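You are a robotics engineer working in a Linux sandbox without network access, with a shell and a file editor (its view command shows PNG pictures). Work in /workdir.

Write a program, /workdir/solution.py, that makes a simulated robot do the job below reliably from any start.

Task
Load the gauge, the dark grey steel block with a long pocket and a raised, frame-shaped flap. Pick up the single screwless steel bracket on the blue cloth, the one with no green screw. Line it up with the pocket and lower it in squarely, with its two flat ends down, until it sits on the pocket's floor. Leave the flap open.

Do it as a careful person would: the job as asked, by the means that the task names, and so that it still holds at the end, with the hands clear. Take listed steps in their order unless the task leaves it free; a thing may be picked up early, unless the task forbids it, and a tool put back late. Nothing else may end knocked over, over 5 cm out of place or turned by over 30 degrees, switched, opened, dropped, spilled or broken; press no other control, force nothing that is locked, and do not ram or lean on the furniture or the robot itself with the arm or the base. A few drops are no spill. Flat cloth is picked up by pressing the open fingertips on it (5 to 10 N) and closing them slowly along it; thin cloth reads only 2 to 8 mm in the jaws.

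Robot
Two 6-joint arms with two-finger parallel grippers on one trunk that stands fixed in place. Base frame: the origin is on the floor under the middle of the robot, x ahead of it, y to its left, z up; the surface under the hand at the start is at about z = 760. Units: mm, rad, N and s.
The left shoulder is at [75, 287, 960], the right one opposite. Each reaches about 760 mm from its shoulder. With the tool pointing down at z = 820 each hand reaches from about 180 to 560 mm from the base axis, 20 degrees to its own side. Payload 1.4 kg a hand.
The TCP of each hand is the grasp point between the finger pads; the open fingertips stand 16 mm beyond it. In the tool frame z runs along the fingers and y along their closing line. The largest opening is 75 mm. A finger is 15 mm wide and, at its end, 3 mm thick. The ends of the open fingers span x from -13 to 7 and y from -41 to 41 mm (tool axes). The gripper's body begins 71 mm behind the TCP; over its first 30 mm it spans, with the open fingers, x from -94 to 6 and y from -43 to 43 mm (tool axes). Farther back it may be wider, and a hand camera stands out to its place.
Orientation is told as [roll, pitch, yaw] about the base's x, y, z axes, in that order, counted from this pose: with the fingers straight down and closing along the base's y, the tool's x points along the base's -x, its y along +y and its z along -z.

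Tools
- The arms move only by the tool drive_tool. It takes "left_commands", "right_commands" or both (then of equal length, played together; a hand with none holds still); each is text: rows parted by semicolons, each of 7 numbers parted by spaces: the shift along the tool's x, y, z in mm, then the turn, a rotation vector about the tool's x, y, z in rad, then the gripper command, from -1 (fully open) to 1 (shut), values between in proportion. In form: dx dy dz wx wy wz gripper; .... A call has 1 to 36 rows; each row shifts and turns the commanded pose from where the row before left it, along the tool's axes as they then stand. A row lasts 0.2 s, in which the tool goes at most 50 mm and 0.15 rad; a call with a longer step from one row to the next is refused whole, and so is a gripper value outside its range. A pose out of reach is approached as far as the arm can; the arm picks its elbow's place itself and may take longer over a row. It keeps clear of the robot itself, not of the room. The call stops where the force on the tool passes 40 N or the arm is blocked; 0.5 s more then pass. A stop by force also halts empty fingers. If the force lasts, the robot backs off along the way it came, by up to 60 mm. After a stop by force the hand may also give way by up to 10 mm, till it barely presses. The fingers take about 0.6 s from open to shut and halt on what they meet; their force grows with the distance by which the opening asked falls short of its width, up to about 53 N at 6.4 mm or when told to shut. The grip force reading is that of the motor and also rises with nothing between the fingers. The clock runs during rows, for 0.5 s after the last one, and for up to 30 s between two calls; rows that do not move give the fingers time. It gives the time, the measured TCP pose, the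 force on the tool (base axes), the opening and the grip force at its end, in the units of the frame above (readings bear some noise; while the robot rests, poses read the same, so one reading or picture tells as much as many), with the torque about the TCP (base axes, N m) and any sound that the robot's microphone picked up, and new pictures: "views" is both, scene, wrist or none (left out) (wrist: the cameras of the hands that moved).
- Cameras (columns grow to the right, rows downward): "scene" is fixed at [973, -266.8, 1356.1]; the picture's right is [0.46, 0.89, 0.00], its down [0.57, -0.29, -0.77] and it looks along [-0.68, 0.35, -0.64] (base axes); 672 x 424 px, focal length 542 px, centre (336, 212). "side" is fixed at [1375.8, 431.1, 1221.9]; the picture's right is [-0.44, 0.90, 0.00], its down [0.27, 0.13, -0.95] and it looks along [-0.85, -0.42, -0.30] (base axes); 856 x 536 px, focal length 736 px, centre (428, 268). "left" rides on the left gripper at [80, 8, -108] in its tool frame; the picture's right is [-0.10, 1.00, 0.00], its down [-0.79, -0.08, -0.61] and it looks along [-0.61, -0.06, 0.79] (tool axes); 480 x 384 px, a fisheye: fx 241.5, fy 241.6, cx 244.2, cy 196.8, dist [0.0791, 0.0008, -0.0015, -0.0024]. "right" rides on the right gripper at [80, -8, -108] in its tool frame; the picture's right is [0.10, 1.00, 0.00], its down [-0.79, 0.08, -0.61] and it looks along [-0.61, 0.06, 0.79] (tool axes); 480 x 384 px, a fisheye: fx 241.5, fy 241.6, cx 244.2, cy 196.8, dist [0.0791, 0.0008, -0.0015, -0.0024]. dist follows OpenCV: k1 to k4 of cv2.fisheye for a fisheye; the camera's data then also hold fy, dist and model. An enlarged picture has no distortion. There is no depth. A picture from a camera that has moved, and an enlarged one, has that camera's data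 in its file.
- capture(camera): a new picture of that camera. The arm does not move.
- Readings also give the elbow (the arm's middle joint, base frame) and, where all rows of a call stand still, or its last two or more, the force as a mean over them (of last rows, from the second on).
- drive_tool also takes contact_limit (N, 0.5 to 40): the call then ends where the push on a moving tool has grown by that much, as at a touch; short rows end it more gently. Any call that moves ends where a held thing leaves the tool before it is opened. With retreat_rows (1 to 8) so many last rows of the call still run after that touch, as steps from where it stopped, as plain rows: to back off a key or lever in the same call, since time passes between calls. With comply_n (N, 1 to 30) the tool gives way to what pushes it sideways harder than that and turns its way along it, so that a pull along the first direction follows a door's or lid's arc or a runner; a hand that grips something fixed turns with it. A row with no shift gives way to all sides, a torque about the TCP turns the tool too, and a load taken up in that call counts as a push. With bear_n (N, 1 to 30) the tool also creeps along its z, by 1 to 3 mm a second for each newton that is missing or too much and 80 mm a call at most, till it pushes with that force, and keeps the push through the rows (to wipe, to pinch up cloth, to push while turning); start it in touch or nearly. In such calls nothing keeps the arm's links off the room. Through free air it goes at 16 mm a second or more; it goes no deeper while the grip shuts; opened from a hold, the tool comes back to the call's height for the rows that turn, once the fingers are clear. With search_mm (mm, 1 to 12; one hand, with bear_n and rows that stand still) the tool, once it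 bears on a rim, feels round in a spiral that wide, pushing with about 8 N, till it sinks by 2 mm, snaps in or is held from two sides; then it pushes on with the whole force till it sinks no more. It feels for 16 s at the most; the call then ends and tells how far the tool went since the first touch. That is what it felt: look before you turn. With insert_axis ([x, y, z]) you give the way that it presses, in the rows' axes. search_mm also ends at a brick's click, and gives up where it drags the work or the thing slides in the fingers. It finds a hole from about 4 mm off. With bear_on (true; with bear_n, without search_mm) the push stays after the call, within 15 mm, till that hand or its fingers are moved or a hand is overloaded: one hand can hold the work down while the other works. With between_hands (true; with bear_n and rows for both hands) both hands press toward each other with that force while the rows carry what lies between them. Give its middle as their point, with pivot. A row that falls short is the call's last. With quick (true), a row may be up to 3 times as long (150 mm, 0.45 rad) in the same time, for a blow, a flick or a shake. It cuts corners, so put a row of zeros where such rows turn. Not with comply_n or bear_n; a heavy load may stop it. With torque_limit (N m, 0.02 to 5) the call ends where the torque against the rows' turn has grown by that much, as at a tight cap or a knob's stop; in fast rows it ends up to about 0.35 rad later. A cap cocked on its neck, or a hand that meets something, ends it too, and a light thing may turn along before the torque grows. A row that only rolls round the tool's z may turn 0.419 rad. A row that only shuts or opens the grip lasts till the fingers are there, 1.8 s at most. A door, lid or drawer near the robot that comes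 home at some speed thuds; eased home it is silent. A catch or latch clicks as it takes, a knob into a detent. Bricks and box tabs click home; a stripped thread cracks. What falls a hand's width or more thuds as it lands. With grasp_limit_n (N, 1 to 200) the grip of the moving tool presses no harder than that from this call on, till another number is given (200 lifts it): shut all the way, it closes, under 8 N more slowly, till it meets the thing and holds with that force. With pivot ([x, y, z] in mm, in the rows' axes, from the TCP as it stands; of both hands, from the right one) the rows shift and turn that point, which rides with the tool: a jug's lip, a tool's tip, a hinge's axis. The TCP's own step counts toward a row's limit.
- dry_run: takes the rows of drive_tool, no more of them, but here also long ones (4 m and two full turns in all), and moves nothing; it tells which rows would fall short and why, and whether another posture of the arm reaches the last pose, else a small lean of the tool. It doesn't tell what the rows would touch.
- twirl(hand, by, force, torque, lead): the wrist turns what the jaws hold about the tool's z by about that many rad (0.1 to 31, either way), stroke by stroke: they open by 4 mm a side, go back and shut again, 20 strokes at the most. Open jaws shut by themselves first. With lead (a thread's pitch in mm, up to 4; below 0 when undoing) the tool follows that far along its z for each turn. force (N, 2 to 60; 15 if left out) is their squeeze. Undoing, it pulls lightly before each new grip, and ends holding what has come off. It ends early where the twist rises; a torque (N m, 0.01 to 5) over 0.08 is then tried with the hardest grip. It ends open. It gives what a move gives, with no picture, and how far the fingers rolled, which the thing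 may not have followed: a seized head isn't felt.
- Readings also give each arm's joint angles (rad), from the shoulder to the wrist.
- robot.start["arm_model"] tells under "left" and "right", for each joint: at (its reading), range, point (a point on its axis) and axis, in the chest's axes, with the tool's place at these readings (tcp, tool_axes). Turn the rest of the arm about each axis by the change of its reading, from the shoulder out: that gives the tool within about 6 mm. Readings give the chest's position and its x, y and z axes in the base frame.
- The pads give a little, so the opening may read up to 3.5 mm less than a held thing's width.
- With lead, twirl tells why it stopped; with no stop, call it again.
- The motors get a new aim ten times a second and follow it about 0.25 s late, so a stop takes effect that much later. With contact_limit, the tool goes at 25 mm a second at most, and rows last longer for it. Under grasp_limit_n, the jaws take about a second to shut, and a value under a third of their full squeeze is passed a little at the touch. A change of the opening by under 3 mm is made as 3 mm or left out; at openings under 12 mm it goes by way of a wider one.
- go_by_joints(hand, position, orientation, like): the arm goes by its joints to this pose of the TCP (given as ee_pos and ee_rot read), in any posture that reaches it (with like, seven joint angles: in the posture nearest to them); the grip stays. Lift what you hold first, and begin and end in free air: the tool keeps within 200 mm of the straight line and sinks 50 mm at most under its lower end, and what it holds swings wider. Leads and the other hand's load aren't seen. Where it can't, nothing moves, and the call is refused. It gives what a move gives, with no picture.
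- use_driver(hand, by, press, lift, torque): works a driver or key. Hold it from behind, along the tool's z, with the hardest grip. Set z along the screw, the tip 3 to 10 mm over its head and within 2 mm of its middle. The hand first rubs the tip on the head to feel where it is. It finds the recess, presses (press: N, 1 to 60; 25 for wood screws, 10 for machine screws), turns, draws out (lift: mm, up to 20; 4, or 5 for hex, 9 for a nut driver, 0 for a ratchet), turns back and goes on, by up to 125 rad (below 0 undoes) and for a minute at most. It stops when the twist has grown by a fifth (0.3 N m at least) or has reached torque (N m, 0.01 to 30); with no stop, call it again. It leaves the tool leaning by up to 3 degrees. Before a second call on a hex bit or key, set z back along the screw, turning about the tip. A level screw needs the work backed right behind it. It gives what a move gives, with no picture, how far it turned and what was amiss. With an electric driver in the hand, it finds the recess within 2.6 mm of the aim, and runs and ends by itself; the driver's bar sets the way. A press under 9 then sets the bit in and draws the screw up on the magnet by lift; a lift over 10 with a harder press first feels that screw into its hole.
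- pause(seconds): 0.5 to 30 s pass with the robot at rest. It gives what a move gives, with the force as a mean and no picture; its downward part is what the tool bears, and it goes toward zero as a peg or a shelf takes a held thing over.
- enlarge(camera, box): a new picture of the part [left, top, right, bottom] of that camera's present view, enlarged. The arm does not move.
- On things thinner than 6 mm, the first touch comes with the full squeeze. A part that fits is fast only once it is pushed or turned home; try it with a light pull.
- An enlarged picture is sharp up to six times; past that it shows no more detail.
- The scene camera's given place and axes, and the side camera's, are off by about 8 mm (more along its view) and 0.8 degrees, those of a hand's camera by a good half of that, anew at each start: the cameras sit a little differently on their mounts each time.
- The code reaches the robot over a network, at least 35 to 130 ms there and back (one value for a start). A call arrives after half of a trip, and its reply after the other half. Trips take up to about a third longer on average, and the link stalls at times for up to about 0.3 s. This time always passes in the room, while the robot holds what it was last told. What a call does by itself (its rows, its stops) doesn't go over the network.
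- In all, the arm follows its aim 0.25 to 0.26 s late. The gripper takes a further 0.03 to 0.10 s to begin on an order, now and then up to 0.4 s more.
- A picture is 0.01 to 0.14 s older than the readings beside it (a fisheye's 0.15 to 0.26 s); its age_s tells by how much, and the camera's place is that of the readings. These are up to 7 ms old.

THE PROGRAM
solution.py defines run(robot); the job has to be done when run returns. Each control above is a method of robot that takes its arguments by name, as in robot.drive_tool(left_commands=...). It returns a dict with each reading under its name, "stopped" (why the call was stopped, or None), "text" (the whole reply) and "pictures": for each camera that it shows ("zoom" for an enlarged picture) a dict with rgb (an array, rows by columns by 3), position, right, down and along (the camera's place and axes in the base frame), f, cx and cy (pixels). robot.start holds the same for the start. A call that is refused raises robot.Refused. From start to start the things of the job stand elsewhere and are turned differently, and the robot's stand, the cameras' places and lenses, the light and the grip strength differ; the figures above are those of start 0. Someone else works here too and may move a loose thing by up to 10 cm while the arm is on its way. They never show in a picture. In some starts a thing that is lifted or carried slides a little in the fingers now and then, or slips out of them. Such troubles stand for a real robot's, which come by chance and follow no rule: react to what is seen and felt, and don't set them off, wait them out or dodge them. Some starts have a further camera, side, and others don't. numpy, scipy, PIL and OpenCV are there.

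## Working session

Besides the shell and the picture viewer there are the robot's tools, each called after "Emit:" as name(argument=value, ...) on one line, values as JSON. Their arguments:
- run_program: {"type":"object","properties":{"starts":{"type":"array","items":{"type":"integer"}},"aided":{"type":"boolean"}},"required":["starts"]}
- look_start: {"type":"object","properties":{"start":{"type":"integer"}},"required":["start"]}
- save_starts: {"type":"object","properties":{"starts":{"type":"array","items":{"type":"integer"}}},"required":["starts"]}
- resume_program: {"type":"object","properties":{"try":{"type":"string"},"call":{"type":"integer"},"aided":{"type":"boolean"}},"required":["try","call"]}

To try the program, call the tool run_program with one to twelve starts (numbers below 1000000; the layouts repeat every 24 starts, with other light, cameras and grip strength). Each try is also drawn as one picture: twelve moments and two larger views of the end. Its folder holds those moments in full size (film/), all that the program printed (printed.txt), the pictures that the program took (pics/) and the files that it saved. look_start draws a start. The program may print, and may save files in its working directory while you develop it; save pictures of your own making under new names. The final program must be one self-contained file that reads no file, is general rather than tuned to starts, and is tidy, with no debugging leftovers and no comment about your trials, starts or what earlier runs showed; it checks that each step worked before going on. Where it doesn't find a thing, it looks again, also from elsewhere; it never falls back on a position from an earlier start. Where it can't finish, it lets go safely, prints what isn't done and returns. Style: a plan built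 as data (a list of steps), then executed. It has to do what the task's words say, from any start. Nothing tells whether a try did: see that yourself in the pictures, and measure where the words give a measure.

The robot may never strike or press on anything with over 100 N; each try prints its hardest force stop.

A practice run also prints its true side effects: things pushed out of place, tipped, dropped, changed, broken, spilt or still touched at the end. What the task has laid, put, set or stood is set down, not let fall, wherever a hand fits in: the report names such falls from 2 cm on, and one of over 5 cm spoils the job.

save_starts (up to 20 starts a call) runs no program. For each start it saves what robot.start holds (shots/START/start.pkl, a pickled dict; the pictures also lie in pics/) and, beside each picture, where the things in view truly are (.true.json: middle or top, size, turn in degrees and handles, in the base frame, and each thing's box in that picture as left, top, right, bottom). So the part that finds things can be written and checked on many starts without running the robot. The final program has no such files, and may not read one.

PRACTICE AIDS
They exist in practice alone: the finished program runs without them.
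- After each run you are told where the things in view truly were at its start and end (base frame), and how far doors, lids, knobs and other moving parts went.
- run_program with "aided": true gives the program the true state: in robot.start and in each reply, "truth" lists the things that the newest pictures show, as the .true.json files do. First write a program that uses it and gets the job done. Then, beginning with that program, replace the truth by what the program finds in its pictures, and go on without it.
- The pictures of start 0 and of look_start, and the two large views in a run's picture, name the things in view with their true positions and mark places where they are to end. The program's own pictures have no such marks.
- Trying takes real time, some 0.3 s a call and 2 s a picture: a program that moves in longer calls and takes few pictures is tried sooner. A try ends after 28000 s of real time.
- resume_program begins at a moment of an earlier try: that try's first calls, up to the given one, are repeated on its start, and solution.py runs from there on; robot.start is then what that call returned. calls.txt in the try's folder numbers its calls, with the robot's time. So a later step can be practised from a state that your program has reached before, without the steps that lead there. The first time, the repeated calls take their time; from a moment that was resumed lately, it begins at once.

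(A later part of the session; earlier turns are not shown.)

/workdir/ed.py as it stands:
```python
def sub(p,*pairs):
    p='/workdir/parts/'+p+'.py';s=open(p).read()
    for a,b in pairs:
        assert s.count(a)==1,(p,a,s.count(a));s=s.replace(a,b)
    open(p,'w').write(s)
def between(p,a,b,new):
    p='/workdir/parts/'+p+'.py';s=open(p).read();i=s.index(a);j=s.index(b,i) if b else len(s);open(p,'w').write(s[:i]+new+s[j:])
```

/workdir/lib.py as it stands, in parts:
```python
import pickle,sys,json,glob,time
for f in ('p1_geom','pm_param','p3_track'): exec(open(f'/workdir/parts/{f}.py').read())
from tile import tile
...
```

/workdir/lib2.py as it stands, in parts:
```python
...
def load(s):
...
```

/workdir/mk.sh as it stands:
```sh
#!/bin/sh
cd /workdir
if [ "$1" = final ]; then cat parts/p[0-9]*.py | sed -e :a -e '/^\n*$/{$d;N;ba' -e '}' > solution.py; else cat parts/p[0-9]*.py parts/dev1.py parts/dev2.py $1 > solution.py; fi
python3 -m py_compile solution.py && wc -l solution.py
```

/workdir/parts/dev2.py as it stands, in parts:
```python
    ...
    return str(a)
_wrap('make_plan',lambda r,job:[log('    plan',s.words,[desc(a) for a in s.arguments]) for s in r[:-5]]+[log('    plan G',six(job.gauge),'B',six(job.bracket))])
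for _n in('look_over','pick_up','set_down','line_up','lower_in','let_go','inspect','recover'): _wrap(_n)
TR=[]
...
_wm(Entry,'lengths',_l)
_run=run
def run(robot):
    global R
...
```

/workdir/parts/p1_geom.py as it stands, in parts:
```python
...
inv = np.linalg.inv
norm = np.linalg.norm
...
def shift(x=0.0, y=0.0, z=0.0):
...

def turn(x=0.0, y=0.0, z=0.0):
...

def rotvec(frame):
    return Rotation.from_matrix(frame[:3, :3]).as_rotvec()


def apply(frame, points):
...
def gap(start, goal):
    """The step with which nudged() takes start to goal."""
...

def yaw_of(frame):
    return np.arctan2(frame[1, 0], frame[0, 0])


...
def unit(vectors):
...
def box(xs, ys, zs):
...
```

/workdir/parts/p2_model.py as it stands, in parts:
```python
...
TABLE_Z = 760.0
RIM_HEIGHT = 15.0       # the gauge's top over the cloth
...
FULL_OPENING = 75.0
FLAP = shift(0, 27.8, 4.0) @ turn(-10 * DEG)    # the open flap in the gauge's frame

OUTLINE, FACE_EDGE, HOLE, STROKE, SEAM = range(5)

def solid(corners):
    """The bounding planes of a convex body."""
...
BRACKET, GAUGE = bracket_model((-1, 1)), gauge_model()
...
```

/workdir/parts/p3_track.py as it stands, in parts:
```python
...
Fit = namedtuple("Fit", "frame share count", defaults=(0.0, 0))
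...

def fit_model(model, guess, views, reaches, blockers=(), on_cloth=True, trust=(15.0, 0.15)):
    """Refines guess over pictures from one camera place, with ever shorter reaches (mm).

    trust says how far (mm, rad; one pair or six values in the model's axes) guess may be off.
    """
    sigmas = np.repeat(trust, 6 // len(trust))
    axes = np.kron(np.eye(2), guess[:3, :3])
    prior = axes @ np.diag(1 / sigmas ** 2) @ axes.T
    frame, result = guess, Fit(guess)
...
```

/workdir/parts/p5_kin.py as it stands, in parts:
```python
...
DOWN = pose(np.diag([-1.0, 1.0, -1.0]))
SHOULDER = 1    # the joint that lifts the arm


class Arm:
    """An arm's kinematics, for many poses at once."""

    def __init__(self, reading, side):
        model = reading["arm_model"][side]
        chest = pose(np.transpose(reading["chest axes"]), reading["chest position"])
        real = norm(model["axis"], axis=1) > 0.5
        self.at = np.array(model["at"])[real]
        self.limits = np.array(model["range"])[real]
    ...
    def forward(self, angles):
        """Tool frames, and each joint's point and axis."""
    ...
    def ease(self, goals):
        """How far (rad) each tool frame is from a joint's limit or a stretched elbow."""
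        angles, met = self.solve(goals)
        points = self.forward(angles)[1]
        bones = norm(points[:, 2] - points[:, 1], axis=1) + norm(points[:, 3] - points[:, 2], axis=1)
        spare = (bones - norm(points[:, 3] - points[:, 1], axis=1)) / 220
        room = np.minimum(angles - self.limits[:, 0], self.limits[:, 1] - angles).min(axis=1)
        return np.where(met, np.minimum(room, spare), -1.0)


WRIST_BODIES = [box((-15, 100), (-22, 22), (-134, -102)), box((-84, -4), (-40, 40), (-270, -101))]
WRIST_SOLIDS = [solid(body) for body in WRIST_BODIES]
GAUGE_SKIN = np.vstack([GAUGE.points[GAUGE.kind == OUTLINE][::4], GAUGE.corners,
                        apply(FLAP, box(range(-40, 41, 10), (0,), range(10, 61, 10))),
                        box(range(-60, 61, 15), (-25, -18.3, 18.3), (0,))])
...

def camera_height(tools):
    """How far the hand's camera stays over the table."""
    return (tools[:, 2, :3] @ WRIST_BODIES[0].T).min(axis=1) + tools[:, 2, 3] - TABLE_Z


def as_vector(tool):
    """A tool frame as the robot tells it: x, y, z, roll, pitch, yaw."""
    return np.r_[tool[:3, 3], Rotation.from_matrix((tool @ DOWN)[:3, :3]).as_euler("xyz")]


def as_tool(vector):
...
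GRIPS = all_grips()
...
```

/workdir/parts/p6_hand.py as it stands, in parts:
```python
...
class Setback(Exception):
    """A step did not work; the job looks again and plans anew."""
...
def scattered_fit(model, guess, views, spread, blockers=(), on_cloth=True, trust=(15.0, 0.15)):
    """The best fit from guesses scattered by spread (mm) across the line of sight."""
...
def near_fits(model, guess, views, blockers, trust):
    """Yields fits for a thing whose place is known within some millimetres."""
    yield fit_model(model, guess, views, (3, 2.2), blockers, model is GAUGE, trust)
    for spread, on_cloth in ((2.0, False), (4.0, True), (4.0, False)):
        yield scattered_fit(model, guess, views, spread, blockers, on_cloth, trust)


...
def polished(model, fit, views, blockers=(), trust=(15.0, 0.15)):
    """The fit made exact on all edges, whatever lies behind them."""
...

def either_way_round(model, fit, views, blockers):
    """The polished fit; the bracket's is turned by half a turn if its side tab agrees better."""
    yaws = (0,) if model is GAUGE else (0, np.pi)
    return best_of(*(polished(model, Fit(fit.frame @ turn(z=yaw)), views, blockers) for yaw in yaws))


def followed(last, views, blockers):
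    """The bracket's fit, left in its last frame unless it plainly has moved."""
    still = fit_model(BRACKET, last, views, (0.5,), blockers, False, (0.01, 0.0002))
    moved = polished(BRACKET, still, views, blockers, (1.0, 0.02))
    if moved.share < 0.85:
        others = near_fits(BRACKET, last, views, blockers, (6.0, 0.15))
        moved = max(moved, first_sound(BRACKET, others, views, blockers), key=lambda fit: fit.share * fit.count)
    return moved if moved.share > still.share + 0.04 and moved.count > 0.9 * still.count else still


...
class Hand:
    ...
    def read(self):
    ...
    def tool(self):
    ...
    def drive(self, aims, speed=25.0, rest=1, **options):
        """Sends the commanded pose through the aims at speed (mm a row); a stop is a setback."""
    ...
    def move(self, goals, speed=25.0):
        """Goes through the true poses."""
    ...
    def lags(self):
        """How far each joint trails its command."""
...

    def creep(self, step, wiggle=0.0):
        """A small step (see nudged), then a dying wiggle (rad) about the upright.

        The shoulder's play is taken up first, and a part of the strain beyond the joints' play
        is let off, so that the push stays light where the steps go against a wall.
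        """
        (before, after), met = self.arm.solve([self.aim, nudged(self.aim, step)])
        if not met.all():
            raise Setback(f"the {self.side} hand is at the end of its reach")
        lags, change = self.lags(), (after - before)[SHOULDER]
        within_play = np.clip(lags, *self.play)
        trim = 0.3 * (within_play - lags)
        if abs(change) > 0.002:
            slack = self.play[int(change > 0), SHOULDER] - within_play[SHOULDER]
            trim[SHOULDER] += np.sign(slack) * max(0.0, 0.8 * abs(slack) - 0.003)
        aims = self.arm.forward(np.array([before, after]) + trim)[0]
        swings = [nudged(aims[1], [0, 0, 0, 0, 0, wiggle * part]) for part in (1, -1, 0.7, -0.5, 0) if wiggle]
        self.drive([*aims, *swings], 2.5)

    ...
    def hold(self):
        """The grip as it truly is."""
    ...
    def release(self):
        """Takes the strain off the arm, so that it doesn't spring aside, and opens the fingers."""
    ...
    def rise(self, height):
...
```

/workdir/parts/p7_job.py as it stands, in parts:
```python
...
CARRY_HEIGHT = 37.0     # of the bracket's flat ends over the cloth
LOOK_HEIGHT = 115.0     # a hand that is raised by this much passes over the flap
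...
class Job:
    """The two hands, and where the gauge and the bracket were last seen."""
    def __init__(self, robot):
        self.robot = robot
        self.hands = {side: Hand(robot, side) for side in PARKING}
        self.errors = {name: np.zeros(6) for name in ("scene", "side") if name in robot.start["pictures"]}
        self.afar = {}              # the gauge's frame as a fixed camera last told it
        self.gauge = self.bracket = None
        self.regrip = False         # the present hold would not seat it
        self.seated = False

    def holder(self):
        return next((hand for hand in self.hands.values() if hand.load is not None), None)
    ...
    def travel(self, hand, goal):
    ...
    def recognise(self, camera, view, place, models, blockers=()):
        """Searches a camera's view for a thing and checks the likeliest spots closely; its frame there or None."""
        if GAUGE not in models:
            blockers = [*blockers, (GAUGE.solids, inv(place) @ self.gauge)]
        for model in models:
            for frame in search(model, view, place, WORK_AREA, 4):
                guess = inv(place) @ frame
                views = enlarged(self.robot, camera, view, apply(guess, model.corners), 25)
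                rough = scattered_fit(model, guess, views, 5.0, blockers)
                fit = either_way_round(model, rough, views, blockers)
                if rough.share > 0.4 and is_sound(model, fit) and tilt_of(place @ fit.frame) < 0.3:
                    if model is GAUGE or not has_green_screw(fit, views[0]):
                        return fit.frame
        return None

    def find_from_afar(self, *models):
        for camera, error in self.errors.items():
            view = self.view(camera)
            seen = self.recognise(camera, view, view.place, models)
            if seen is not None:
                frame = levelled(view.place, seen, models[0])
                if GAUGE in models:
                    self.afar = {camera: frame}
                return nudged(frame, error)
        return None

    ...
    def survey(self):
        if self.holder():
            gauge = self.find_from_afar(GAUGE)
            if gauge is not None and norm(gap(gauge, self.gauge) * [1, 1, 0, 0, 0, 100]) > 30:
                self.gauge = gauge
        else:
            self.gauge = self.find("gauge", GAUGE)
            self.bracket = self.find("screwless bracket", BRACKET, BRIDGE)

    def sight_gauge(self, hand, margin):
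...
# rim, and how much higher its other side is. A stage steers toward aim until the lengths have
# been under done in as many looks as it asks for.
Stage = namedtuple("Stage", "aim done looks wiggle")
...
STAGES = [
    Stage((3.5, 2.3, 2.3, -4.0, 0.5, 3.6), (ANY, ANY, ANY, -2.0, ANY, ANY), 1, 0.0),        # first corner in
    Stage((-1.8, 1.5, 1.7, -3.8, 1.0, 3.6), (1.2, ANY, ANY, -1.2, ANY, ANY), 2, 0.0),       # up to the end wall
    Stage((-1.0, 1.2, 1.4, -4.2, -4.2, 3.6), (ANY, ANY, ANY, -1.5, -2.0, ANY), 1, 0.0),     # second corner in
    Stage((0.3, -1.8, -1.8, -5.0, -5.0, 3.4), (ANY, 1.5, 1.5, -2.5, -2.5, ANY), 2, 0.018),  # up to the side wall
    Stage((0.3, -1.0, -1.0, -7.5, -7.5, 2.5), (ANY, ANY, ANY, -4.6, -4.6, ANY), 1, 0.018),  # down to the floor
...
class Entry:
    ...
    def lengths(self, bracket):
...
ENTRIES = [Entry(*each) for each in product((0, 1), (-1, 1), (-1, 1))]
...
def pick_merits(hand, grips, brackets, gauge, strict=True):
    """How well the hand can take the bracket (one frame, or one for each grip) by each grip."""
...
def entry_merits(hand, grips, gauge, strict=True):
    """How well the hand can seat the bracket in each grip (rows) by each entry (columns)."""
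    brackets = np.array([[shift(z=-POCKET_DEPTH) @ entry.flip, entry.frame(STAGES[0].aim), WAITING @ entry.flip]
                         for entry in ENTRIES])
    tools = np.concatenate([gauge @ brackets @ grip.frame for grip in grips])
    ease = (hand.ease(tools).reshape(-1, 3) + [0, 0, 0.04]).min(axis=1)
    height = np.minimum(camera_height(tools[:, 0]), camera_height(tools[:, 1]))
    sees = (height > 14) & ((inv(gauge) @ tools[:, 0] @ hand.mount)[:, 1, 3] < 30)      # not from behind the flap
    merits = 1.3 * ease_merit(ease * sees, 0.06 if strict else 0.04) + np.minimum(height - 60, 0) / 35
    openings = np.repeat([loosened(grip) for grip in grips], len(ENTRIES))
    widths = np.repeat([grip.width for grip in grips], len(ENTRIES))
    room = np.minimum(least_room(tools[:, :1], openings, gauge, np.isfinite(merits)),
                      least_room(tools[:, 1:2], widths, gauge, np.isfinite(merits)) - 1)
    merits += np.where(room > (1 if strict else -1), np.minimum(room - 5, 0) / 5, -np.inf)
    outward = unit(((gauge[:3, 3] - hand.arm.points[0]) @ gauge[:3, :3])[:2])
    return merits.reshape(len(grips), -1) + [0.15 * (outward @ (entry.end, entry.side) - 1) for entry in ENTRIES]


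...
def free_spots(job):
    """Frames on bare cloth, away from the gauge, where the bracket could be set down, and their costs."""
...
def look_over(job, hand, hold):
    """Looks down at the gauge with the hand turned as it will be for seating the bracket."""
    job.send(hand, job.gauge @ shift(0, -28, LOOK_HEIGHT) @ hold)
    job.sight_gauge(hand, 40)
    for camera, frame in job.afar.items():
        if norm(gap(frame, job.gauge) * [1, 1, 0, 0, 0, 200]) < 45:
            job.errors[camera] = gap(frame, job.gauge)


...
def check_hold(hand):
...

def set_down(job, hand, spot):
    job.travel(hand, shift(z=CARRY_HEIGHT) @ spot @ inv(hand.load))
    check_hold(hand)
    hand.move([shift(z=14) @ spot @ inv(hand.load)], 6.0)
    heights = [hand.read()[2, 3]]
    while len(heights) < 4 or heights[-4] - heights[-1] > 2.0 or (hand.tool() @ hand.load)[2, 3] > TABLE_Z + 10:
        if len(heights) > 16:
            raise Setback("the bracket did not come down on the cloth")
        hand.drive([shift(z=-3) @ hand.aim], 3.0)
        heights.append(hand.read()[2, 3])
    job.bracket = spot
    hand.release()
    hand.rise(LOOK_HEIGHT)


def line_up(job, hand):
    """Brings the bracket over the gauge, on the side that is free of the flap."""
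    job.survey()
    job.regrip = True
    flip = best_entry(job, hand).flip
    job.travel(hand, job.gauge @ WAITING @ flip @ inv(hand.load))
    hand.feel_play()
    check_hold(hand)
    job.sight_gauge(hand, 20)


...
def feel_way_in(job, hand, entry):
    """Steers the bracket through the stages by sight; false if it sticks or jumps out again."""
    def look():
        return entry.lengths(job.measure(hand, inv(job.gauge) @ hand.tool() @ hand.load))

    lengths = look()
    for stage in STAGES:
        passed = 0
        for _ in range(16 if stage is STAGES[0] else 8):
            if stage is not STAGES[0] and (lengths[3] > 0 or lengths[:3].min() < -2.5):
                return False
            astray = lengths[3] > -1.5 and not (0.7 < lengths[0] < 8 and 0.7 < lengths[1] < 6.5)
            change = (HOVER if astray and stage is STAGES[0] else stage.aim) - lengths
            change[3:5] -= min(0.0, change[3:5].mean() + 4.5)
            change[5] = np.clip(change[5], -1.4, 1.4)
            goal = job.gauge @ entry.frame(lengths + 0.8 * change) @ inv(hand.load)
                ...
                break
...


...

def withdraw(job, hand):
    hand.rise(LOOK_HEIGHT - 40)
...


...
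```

View /workdir/v/m.png

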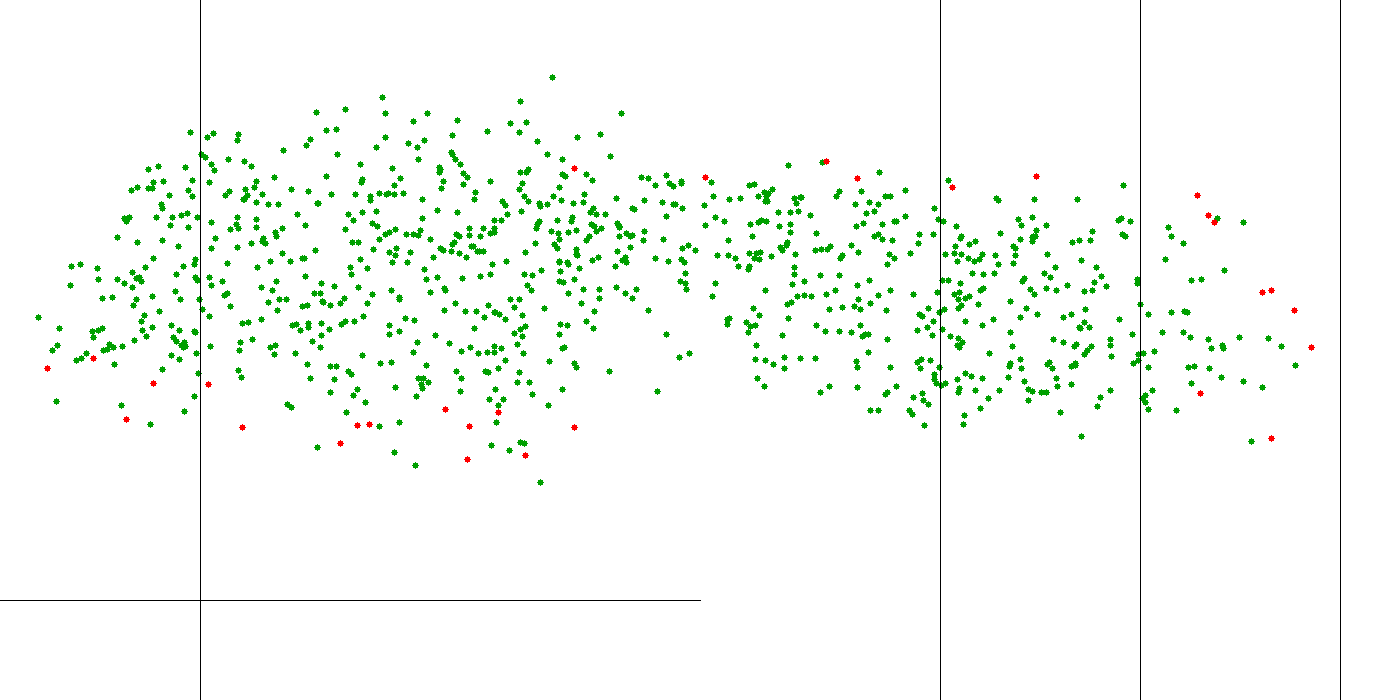

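```bash
cd /workdir && cat > t13.py <<'E'
from lib2 import *
D=pickle.load(open('runs/016_start22/dry.pkl','rb'));st=load(22)[0]
A={s:Arm(st,s) for s in('left','right')};R=[]
D.append(('right',np.array([301.8,-148.9,822.4,.058,-.653,.439]),np.array([.55,-.075,2.698,-.136,1.581,.089]),0,{'text':'body'}))
for s,v,q,e,r in D:
    T=as_tool(v);c=apply(T,WRIST_BODIES[0]);c=c[c[:,0].argmin()];p=A[s].forward(q[None])[1][0]
    R.append([c[0],c[1]*(1 if s=='left' else -1),c[2],p[3][0],p[5][0],q[2],'body' in r['text']])
R=np.array(R);R=R[R[:,0].argsort()]
print(R[R[:,-1]==1].round(1));print([(t,(R[:,0]<t).sum()) for t in(120,140,160,180)])
E
python3 t13.py
```

```text
[[  76.5  247.8  924.8  140.9  199.7    2.8    1. ]
 [  79.5  -64.   858.9  180.7  197.     1.7    1. ]
 [  81.2  147.3  854.4  156.8  191.9    2.6    1. ]
 [  94.5   31.4  868.2  172.9  206.     2.2    1. ]
 [  95.9  291.   961.   144.7  205.2    2.7    1. ]
 [ 101.   170.1  871.3  174.4  213.1    2.7    1. ]
 [ 108.7  352.4  874.5  172.2  222.     2.8    1. ]
 [ 114.   163.8  867.1  175.6  224.5    2.7    1. ]
 [ 120.9  236.4  855.6  173.7  224.2    2.9    1. ]
 [ 122.9 -183.8  875.6  232.   254.4    1.1    1. ]
 [ 130.3  -17.4  855.2  215.4  232.4    2.     1. ]
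 [ 140.6  330.3  836.1  187.6  256.1    2.9    1. ]
 [ 143.8  -93.9  838.4  241.5  262.4    1.4    1. ]
 [ 148.   -83.1  856.5  216.6  256.8    1.8    1. ]
 [ 149.6  204.7  868.9  208.2  265.1    2.7    1. ]
 [ 154.6  175.5  835.3  190.   220.7    2.8    1. ]]
[(120, np.int64(28)), (140, np.int64(53)), (160, np.int64(77)), (180, np.int64(111))]
```

```bash
cd /workdir && python3 - <<'E'
from ed import *
sub('p5_kin',
("SHOULDER = 1    # the joint that lifts the arm\n","""SHOULDER = 1            # the joint that lifts the arm
TRUNK_FRONT = 150.0     # the robot keeps a hand's camera ahead of this x
WRIST_BODIES = [box((-15, 100), (-22, 22), (-134, -102)), box((-84, -4), (-40, 40), (-270, -101))]
WRIST_SOLIDS = [solid(body) for body in WRIST_BODIES]


def camera_bounds(tools):
    \"\"\"The least x, y and z of the hand camera's housing, for each tool frame.\"\"\"
    tools = np.reshape(tools, (-1, 4, 4))
    return (tools[:, :3, :3] @ WRIST_BODIES[0].T).min(axis=2) + tools[:, :3, 3]
"""),
("""WRIST_BODIES = [box((-15, 100), (-22, 22), (-134, -102)), box((-84, -4), (-40, 40), (-270, -101))]
WRIST_SOLIDS = [solid(body) for body in WRIST_BODIES]
GAUGE_SKIN""","GAUGE_SKIN"),
("from a joint's limit or a stretched elbow","from a joint's limit, a stretched elbow or the trunk"),
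("        return np.where(met, np.minimum(room, spare), -1.0)","        ahead = (camera_bounds(goals)[:, 0] - TRUNK_FRONT) / 130\n        return np.where(met, np.min([room, spare, ahead], axis=0), -1.0)"))
between('p5_kin','def camera_height','def as_vector','')
sub('p1_geom',("def rotvec(frame):","HALF_TURN = turn(z=np.pi)\n\n\ndef rotvec(frame):"))
sub('p2_model',("# the open flap in the gauge's frame\n","# the open flap in the gauge's frame\nGAUGE_REVERSED = HALF_TURN @ shift(y=8)         # its block has the same outline this way round\n"))
sub('p3_track',("def fit_model(","def support(fit):\n    return fit.share * fit.count\n\n\ndef fit_model("))
sub('p6_hand',
("""    for spread, on_cloth in ((2.0, False)""","""    for depth in (0, -3, 3) if model is GAUGE else ():
        yield Fit(shift(*depth * unit(guess[:3, 3])) @ guess)
    for spread, on_cloth in ((2.0, False)"""),
("key=lambda fit: fit.share * fit.count)","key=support)"),
("""    def creep(self""","""    def note_play(self):
        \"\"\"In free air, friction alone holds whatever lags there are.\"\"\"
        self.play = np.sort([*self.play, self.lags()], axis=0)[::2]

    def creep(self"""))
between('p6_hand','def either_way_round','def followed','''def either_way_round(model, fit, views, blockers):
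    """The polished fit, turned by half a turn if more edges bear that out."""
    if model is GAUGE:
        fits, key = (fit, scattered_fit(model, fit.frame @ GAUGE_REVERSED, views, 5.0, blockers)), support
    else:
        fits, key = (fit, Fit(fit.frame @ HALF_TURN)), lambda each: support(each) + each.count
    return max((polished(model, each, views, blockers) for each in fits), key=key)


''')
sub('p7_job',
("        self.regrip = False         # the present","        self.seen_closely = False   # a hand's camera has shown which way round the gauge stands\n        self.regrip = False         # the present"),
("        self.seated = False\n","        self.seated = False\n        self.plan = []\n"),
("apply(guess, model.corners), 25)","apply(guess, [*model.corners, *model.corners * [1, -1, 1]]), 25)"),
("""                if GAUGE in models:
""","""                if GAUGE in models:
                    if self.seen_closely and (inv(self.gauge) @ frame)[0, 0] < 0:
                        frame = frame @ GAUGE_REVERSED
"""),
("""        self.gauge = gauge

    def measure""","""        self.gauge, self.seen_closely = gauge, True

    def measure"""),
("np.minimum(camera_height(tools[:, 0]), camera_height(tools[:, 1]))","camera_bounds(tools)[:, 2].reshape(-1, 3).min(axis=1) - TABLE_Z"),
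("""    job.sight_gauge(hand, 40)
    for camera, frame in job.afar.items():
        if norm(gap(frame, job.gauge) * [1, 1, 0, 0, 0, 200]) < 45:
            job.errors[camera] = gap(frame, job.gauge)
""","""    planned = job.gauge
    job.sight_gauge(hand, 40)
    if apart(planned, job.gauge) > 45:
        raise Setback("the gauge stands otherwise than it seemed")
    for camera, frame in job.afar.items():
        if apart(frame, job.gauge) < 45:
            job.errors[camera] = gap(frame, job.gauge)
"""),
("norm(gap(gauge, self.gauge) * [1, 1, 0, 0, 0, 100]) > 30","apart(gauge, self.gauge) > 30"),
("""    def look():
        return entry.lengths(job.measure(hand, inv(job.gauge) @ hand.tool() @ hand.load))
""","""    def look():
        seen = entry.lengths(job.measure(hand, inv(job.gauge) @ hand.tool() @ hand.load))
        if seen[3:5].min() > 2:
            hand.note_play()
        return seen
"""),
("        passed = 0\n        for _ in range(16 if stage is STAGES[0] else 8):","        passed, grace = 0, 0.0\n        for _ in range(16 if stage is STAGES[0] else 9):"),
("""            lengths = look()
            passed += np.all(lengths < stage.done)
""","""            before, lengths = lengths, look()
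            if np.abs(lengths - before).max() < 0.6:
                grace = min(grace + 0.3, 1.2)
            passed += np.all(lengths - grace < stage.done)
"""),
("# been under done in as many looks as it asks for.","# been under done in as many looks as it asks for; where it has stopped moving, nearly will do."),
)
sub('p1_geom',("def yaw_of(","""def apart(first, second):
    \"\"\"How differently two things lie on the table (mm), counting their turn.\"\"\"
    return norm(gap(first, second) * [1, 1, 0, 0, 0, 120])


def yaw_of("""))
between('p7_job','def set_down','def line_up','''def set_down(job, hand, spot):
    job.travel(hand, shift(z=CARRY_HEIGHT) @ spot @ inv(hand.load))
    check_hold(hand)
    hand.move([shift(z=14) @ spot @ inv(hand.load)], 6.0)
    touch_down(job, hand, TABLE_Z + 10)
    job.bracket = spot


def touch_down(job, hand, under=np.inf):
    """Lowers the bracket until something below the given height bears it, and lets go."""
    heights = [hand.read()[2, 3]]
    while len(heights) < 4 or heights[-4] - heights[-1] > 2.0 or (hand.tool() @ hand.load)[2, 3] > under:
        if len(heights) > 30 or hand.read()[2, 3] - hand.aim[2, 3] > 25:
            raise Setback("the bracket did not come down on the cloth")
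        hand.creep(np.array([0, 0, -3.0, 0, 0, 0]))
        heights.append(hand.read()[2, 3])
    hand.release()
    hand.rise(LOOK_HEIGHT)


''')
between('p7_job','def withdraw',None,'''def free_hands(job):
    """Brings the hands back into free air."""
    for hand in job.hands.values():
        if hand.grip is not None and (hand.load is None or not hand.holds()):
            hand.release()
        lowest = TABLE_Z + 25 + (LOOK_HEIGHT if hand.load is None else CARRY_HEIGHT)
        if hand.tool()[2, 3] < lowest - 8:
            hand.rise(lowest - hand.tool()[2, 3])


def put_away(job, hand):
    """Sets a bracket that could not be seated back on the cloth."""
    set_down(job, hand, best_spot(job, [(hand, hand.hold())]))


# ----------------------------------------------------------------------------
# The plan
# ----------------------------------------------------------------------------

Step = namedtuple("Step", "words action arguments", defaults=((),))
ATTEMPTS = 9


def best_spot(job, holds):
    """The place on the cloth that suits all the (hand, grip) pairs best."""
    spots, costs = free_spots(job)
    for strict in (True, False):
        merits = sum(pick_merits(hand, [grip] * len(spots), spots, job.gauge, strict) for hand, grip in holds) - costs
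        if merits.max() > -np.inf:
            return spots[merits.argmax()]
    raise Setback("there is no room to set the bracket down")


def possible_holds(job):
    """The (merit, hand, grip) by which the bracket is held or can be picked up."""
    holder = job.holder()
    if holder:
        return [(0.0, holder, holder.hold())]
    for strict in (True, False):
        holds = [(merit, hand, grip) for hand in job.hands.values()
                 for merit, grip in zip(pick_merits(hand, GRIPS, job.bracket, job.gauge, strict), GRIPS)
                 if merit > -np.inf]
        if holds:
            return holds
    raise Setback("the bracket is out of reach")


def best_seating(job, holds):
    """The hand, grip and entry for the pocket, and whether the bracket must be set down to get that grip."""
    for strict in (True, False):
        seatings = []
        for hand in job.hands.values():
            options = [(-grip.cost - 1.2, grip, True) for grip in GRIPS if grip.seats]
            options += [(merit, grip, False) for merit, who, grip in holds
                        if who is hand and grip.seats and not job.regrip]
            rows = entry_merits(hand, [grip for _, grip, _ in options], job.gauge, strict)
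            seatings += [(merit + row.max(), hand, grip, ENTRIES[row.argmax()], relayed)
                         for (merit, grip, relayed), row in zip(options, rows)]
        merit, *seating = max(seatings, key=lambda each: each[0])
        if merit > -np.inf:
            return seating
    raise Setback("the pocket is out of reach")


def make_plan(job):
    """Lists the steps from the present state on; the bracket changes hands or grips on the cloth if need be."""
    holder = job.holder()
    job.regrip &= holder is not None
    holds = possible_holds(job)
    hand, grip, entry, relayed = best_seating(job, holds)
    look = Step("look at the gauge", look_over, (hand, entry.flip @ grip.frame))
    pick = Step("pick up the bracket", pick_up, (hand, grip))
    steps = [] if holder else [look, pick]
    if relayed:
        _, giver, first_grip = max(holds, key=lambda hold: hold[0])
        spot = best_spot(job, [(giver, first_grip), (hand, grip)])
        fetch = Step("pick up the bracket", pick_up, (giver, first_grip))
        put = Step("set it down for a better grip", set_down, (giver, spot))
        steps = [put, look, pick] if holder else [look, fetch, put, pick]
    job.plan = steps + [Step("line it up with the pocket", line_up, (hand,)),
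                        Step("lower it to the pocket's floor", lower_in, (hand,)),
                        Step("let go of it", let_go, (hand,)),
                        Step("see that it sits", inspect, (hand,))]


FREE_HANDS = Step("raise the hands", free_hands)
PREPARATION = [FREE_HANDS, Step("find the gauge and the bracket", Job.survey), Step("make a plan", make_plan)]
WITHDRAWAL = [FREE_HANDS, Step("take the hands clear", Job.park)]


def carry_out(job, steps):
    """Does the steps in their order; false as soon as one of them fails."""
    for words, action, arguments in steps:
        try:
            action(job, *arguments)
        except (Setback, job.robot.Refused) as trouble:
            print(f"Could not {words}: {trouble}.")
            return False
    return True


def run(robot):
    job = Job(robot)
    for _ in range(ATTEMPTS):
        if carry_out(job, PREPARATION) and carry_out(job, job.plan):
            break
    for action in (put_away, touch_down):
        if job.holder():
            carry_out(job, [FREE_HANDS])
        if job.holder():
            carry_out(job, [Step("put the bracket down", action, (job.holder(),))])
    if not (carry_out(job, WITHDRAWAL) or carry_out(job, WITHDRAWAL)) or job.holder():
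        print("Not done: the hands are not clear.")
    if not job.seated:
        print("Not done: the bracket does not sit in the gauge's pocket.")
''')
sub('p7_job',("""        if self.holder():
            gauge = self.find_from_afar(GAUGE)
""","""        holder = self.holder()
        if holder:
            self.bracket = holder.tool() @ holder.load
            gauge = self.find_from_afar(GAUGE)
"""))
sub('dev2',("for s in r[:-5]]","for s in job.plan[:-4]]"),("'inspect','recover')","'inspect')"),
("_run=run\n","PREPARATION[2]=PREPARATION[2]._replace(action=make_plan)\n_run=run\n"))
E
./mk.sh; cat t11.py
```

```text
1597 solution.py
from lib2 import *
class Rb:
    def __init__(s,d): s.start=d
    def capture(s,camera): return s.start
def desc(a):
    if isinstance(a,Hand): return a.side[0]
    if isinstance(a,Grip): return 'w%.0f %s'%(a.width,','.join(map(str,(as_vector(a.frame)*[1,1,1,57.3,57.3,57.3]).round()[[0,3,4,5]].astype(int))))
    return ','.join(map(str,np.r_[a[:2,3],yaw_of(a)/DEG].round().astype(int)))
def rt(h,goal,G):
    r=route(h,goal,G);h.tool=lambda:goal
    return ' NOROUTE' if r is None else ' n%d'%len(r)+(' TOP' if h.load is not None and r[:,2,3].max()>880 else '')
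def sim(d,B,G):
    j=Job(Rb(d));j.gauge=G;j.bracket=B
    try: p=make_plan(j)
    except Setback as e: return 'FAIL '+str(e)
    o=[]
    for st in p[:-4]:
        h=st.arguments[0]
        if st.action is look_over:
            T=h.within_reach(G@shift(0,-28,LOOK_HEIGHT)@st.arguments[1]);o.append('look %.2f'%h.ease(T)[0]+rt(h,T,G));continue
        o.append(' '.join(map(desc,st.arguments)))
        if st.action is pick_up:
            g=st.arguments[1];h.load=None;o[-1]+=' e%.2f'%h.ease(B@g.frame)[0]+rt(h,h.within_reach(shift(z=LOOK_HEIGHT)@B@g.frame),G);T=shift(z=CARRY_HEIGHT)@B@g.frame;h.tool=lambda T=T:T;h.load=inv(g.frame);h.grip=g;h.opening=0;h.value=lambda n,g=g:g.width
        elif st.action is set_down: B=st.arguments[1];o[-1]+=rt(h,shift(z=CARRY_HEIGHT)@B@g.frame,G)
        else:
            e=best_entry(j,h);goal=G@WAITING@e.flip@g.frame
            o[-1]+=' %d,%d e%.2f %.2f room %.0f'%(e.end,e.side,h.ease(G@e.frame(STAGES[0].aim)@g.frame)[0],h.ease(goal)[0],clearance(G@shift(z=-6)@e.flip@g.frame,loosened(g),G)[0])+rt(h,goal,G)
    return ' | '.join(o)
if __name__=='__main__':
  for s in range(24):
    t=time.time();r=sim(*load(s));print(s,'%.0fs'%(time.time()-t),r)
```

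```bash
cd /workdir && python3 - <<'E'
from ed import *
sub('p7_job',("hand.creep(np.array([0, 0, -3.0, 0, 0, 0]))","hand.drive([shift(z=-3) @ hand.aim], 3.0)"),
("def touch_down(job, hand, under=np.inf):","def touch_down(job, hand, under=TABLE_Z + RIM_HEIGHT + 10):"))
E
sed -i 's/try: p=make_plan(j)/try: make_plan(j);p=j.plan/; s/p\[:-4\]/p[:-3]/' t11.py; ./mk.sh; python3 t11.py
```

```text
1597 solution.py
0 2s look 0.21 n13 | l w12 -20,0,-48,0 e0.24 n18 | l 430,40,20 n10 | r w12 -18,-7,-28,3 e0.47 n9 | r -1,-1 e0.33 0.34 room 4 n9
1 1s look 0.36 n17 | r w67 0,0,-48,-90 e0.48 n14 | r 1,1 e0.23 0.46 room 10 n14
2 2s look 0.15 n10 | l w67 0,0,-48,90 e0.37 n24 | l 390,-40,-60 n11 | r w12 -17,-6,-20,2 e0.27 n11 | r -1,-1 e0.29 0.29 room 4 n12
3 2s look 0.16 n10 | l w67 0,0,-48,90 e0.53 n13 | l 430,-40,-160 n8 | r w12 -12,6,-12,179 e0.36 n12 | r 1,-1 e0.30 0.31 room 4 n40
4 1s look 0.11 n15 | l w12 -19,-7,-32,4 e0.65 n9 | l 1,1 e0.11 0.10 room 3 n11
5 2s look 0.12 n12 | l w12 -12,0,-12,180 e0.47 n11 | l 1,1 e0.29 0.26 room 2 n29
6 3s look 0.23 n11 | l w67 0,0,0,-90 e0.36 n13 | l 350,120,-20 n38 TOP | r w12 -16,6,-12,-1 e0.23 n12 | r 1,1 e0.31 0.38 room 4 n22 TOP
7 1s look 0.24 n15 | l w12 -17,7,-24,-3 e0.54 n14 | l 1,1 e0.33 0.38 room 4 n16
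8 2s look 0.39 n11 | r w12 -17,6,-20,-2 e0.38 n14 | r 1,-1 e0.55 0.55 room 4 n38
9 2s look 0.13 n11 | l w12 -8,0,-48,180 e0.24 n19 | l 390,0,140 n16 | r w12 -16,0,-12,0 e0.33 n35 | r -1,-1 e0.29 0.27 room 2 n36
10 1s look 0.22 n7 | r w12 -14,-6,0,0 e0.21 n24 | r -1,-1 e0.39 0.40 room 4 n24
11 2s look 0.36 n17 | l w12 -8,0,-48,180 e0.18 n18 | l 430,0,120 n13 | r w12 -16,-6,-16,2 e0.39 n10 | r -1,1 e0.29 0.52 room 4 n10
12 1s look 0.40 n13 | r w67 0,0,-36,90 e0.31 n22 | r 1,1 e0.41 0.54 room 11 n25
13 1s look 0.62 n5 | r w12 -16,-6,-16,2 e0.34 n11 | r -1,-1 e0.67 0.63 room 4 n11
14 2s look 0.09 n17 | l w12 31,9,-48,173 e0.10 n18 | l 390,0,-140 n18 | r w67 0,0,-44,90 e0.15 n13 | r -1,-1 e0.18 0.19 room 10 n14
15 1s look 0.43 n29 | l w67 0,0,-36,-90 e0.86 n11 | l 1,1 e0.34 0.52 room 11 n11
16 2s look 0.60 n7 | r w12 -18,7,-28,-3 e0.35 n20 | r 1,1 e0.61 0.60 room 4 n28 TOP
17 1s look 0.74 n10 | r w12 -10,7,-28,177 e0.19 n12 | r 1,-1 e0.82 0.84 room 4 n15
18 1s look 0.24 n13 | l w12 -18,7,-28,-3 e0.75 n12 | l 1,1 e0.29 0.37 room 4 n36
19 1s look 0.32 n28 | l w12 -17,6,-20,-2 e0.76 n15 | l 1,1 e0.33 0.47 room 4 n17
20 2s look 0.40 n12 | l w12 -20,0,-44,0 e0.34 n16 | l 510,40,-40 n6 | r w67 0,0,-36,90 e0.37 n10 | r 1,1 e0.31 0.53 room 11 n13
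21 1s look 0.76 n12 | r w67 0,0,-36,90 e0.18 n13 | r 1,1 e0.70 0.93 room 11 n18
22 2s look 0.87 n10 | r w67 0,0,-36,-90 e0.36 n20 | r 1,1 e0.86 0.68 room 11 n29 TOP
23 1s look 0.11 n14 | r w12 -16,-6,-12,1 e0.38 n15 | r -1,-1 e0.34 0.32 room 4 n15
```

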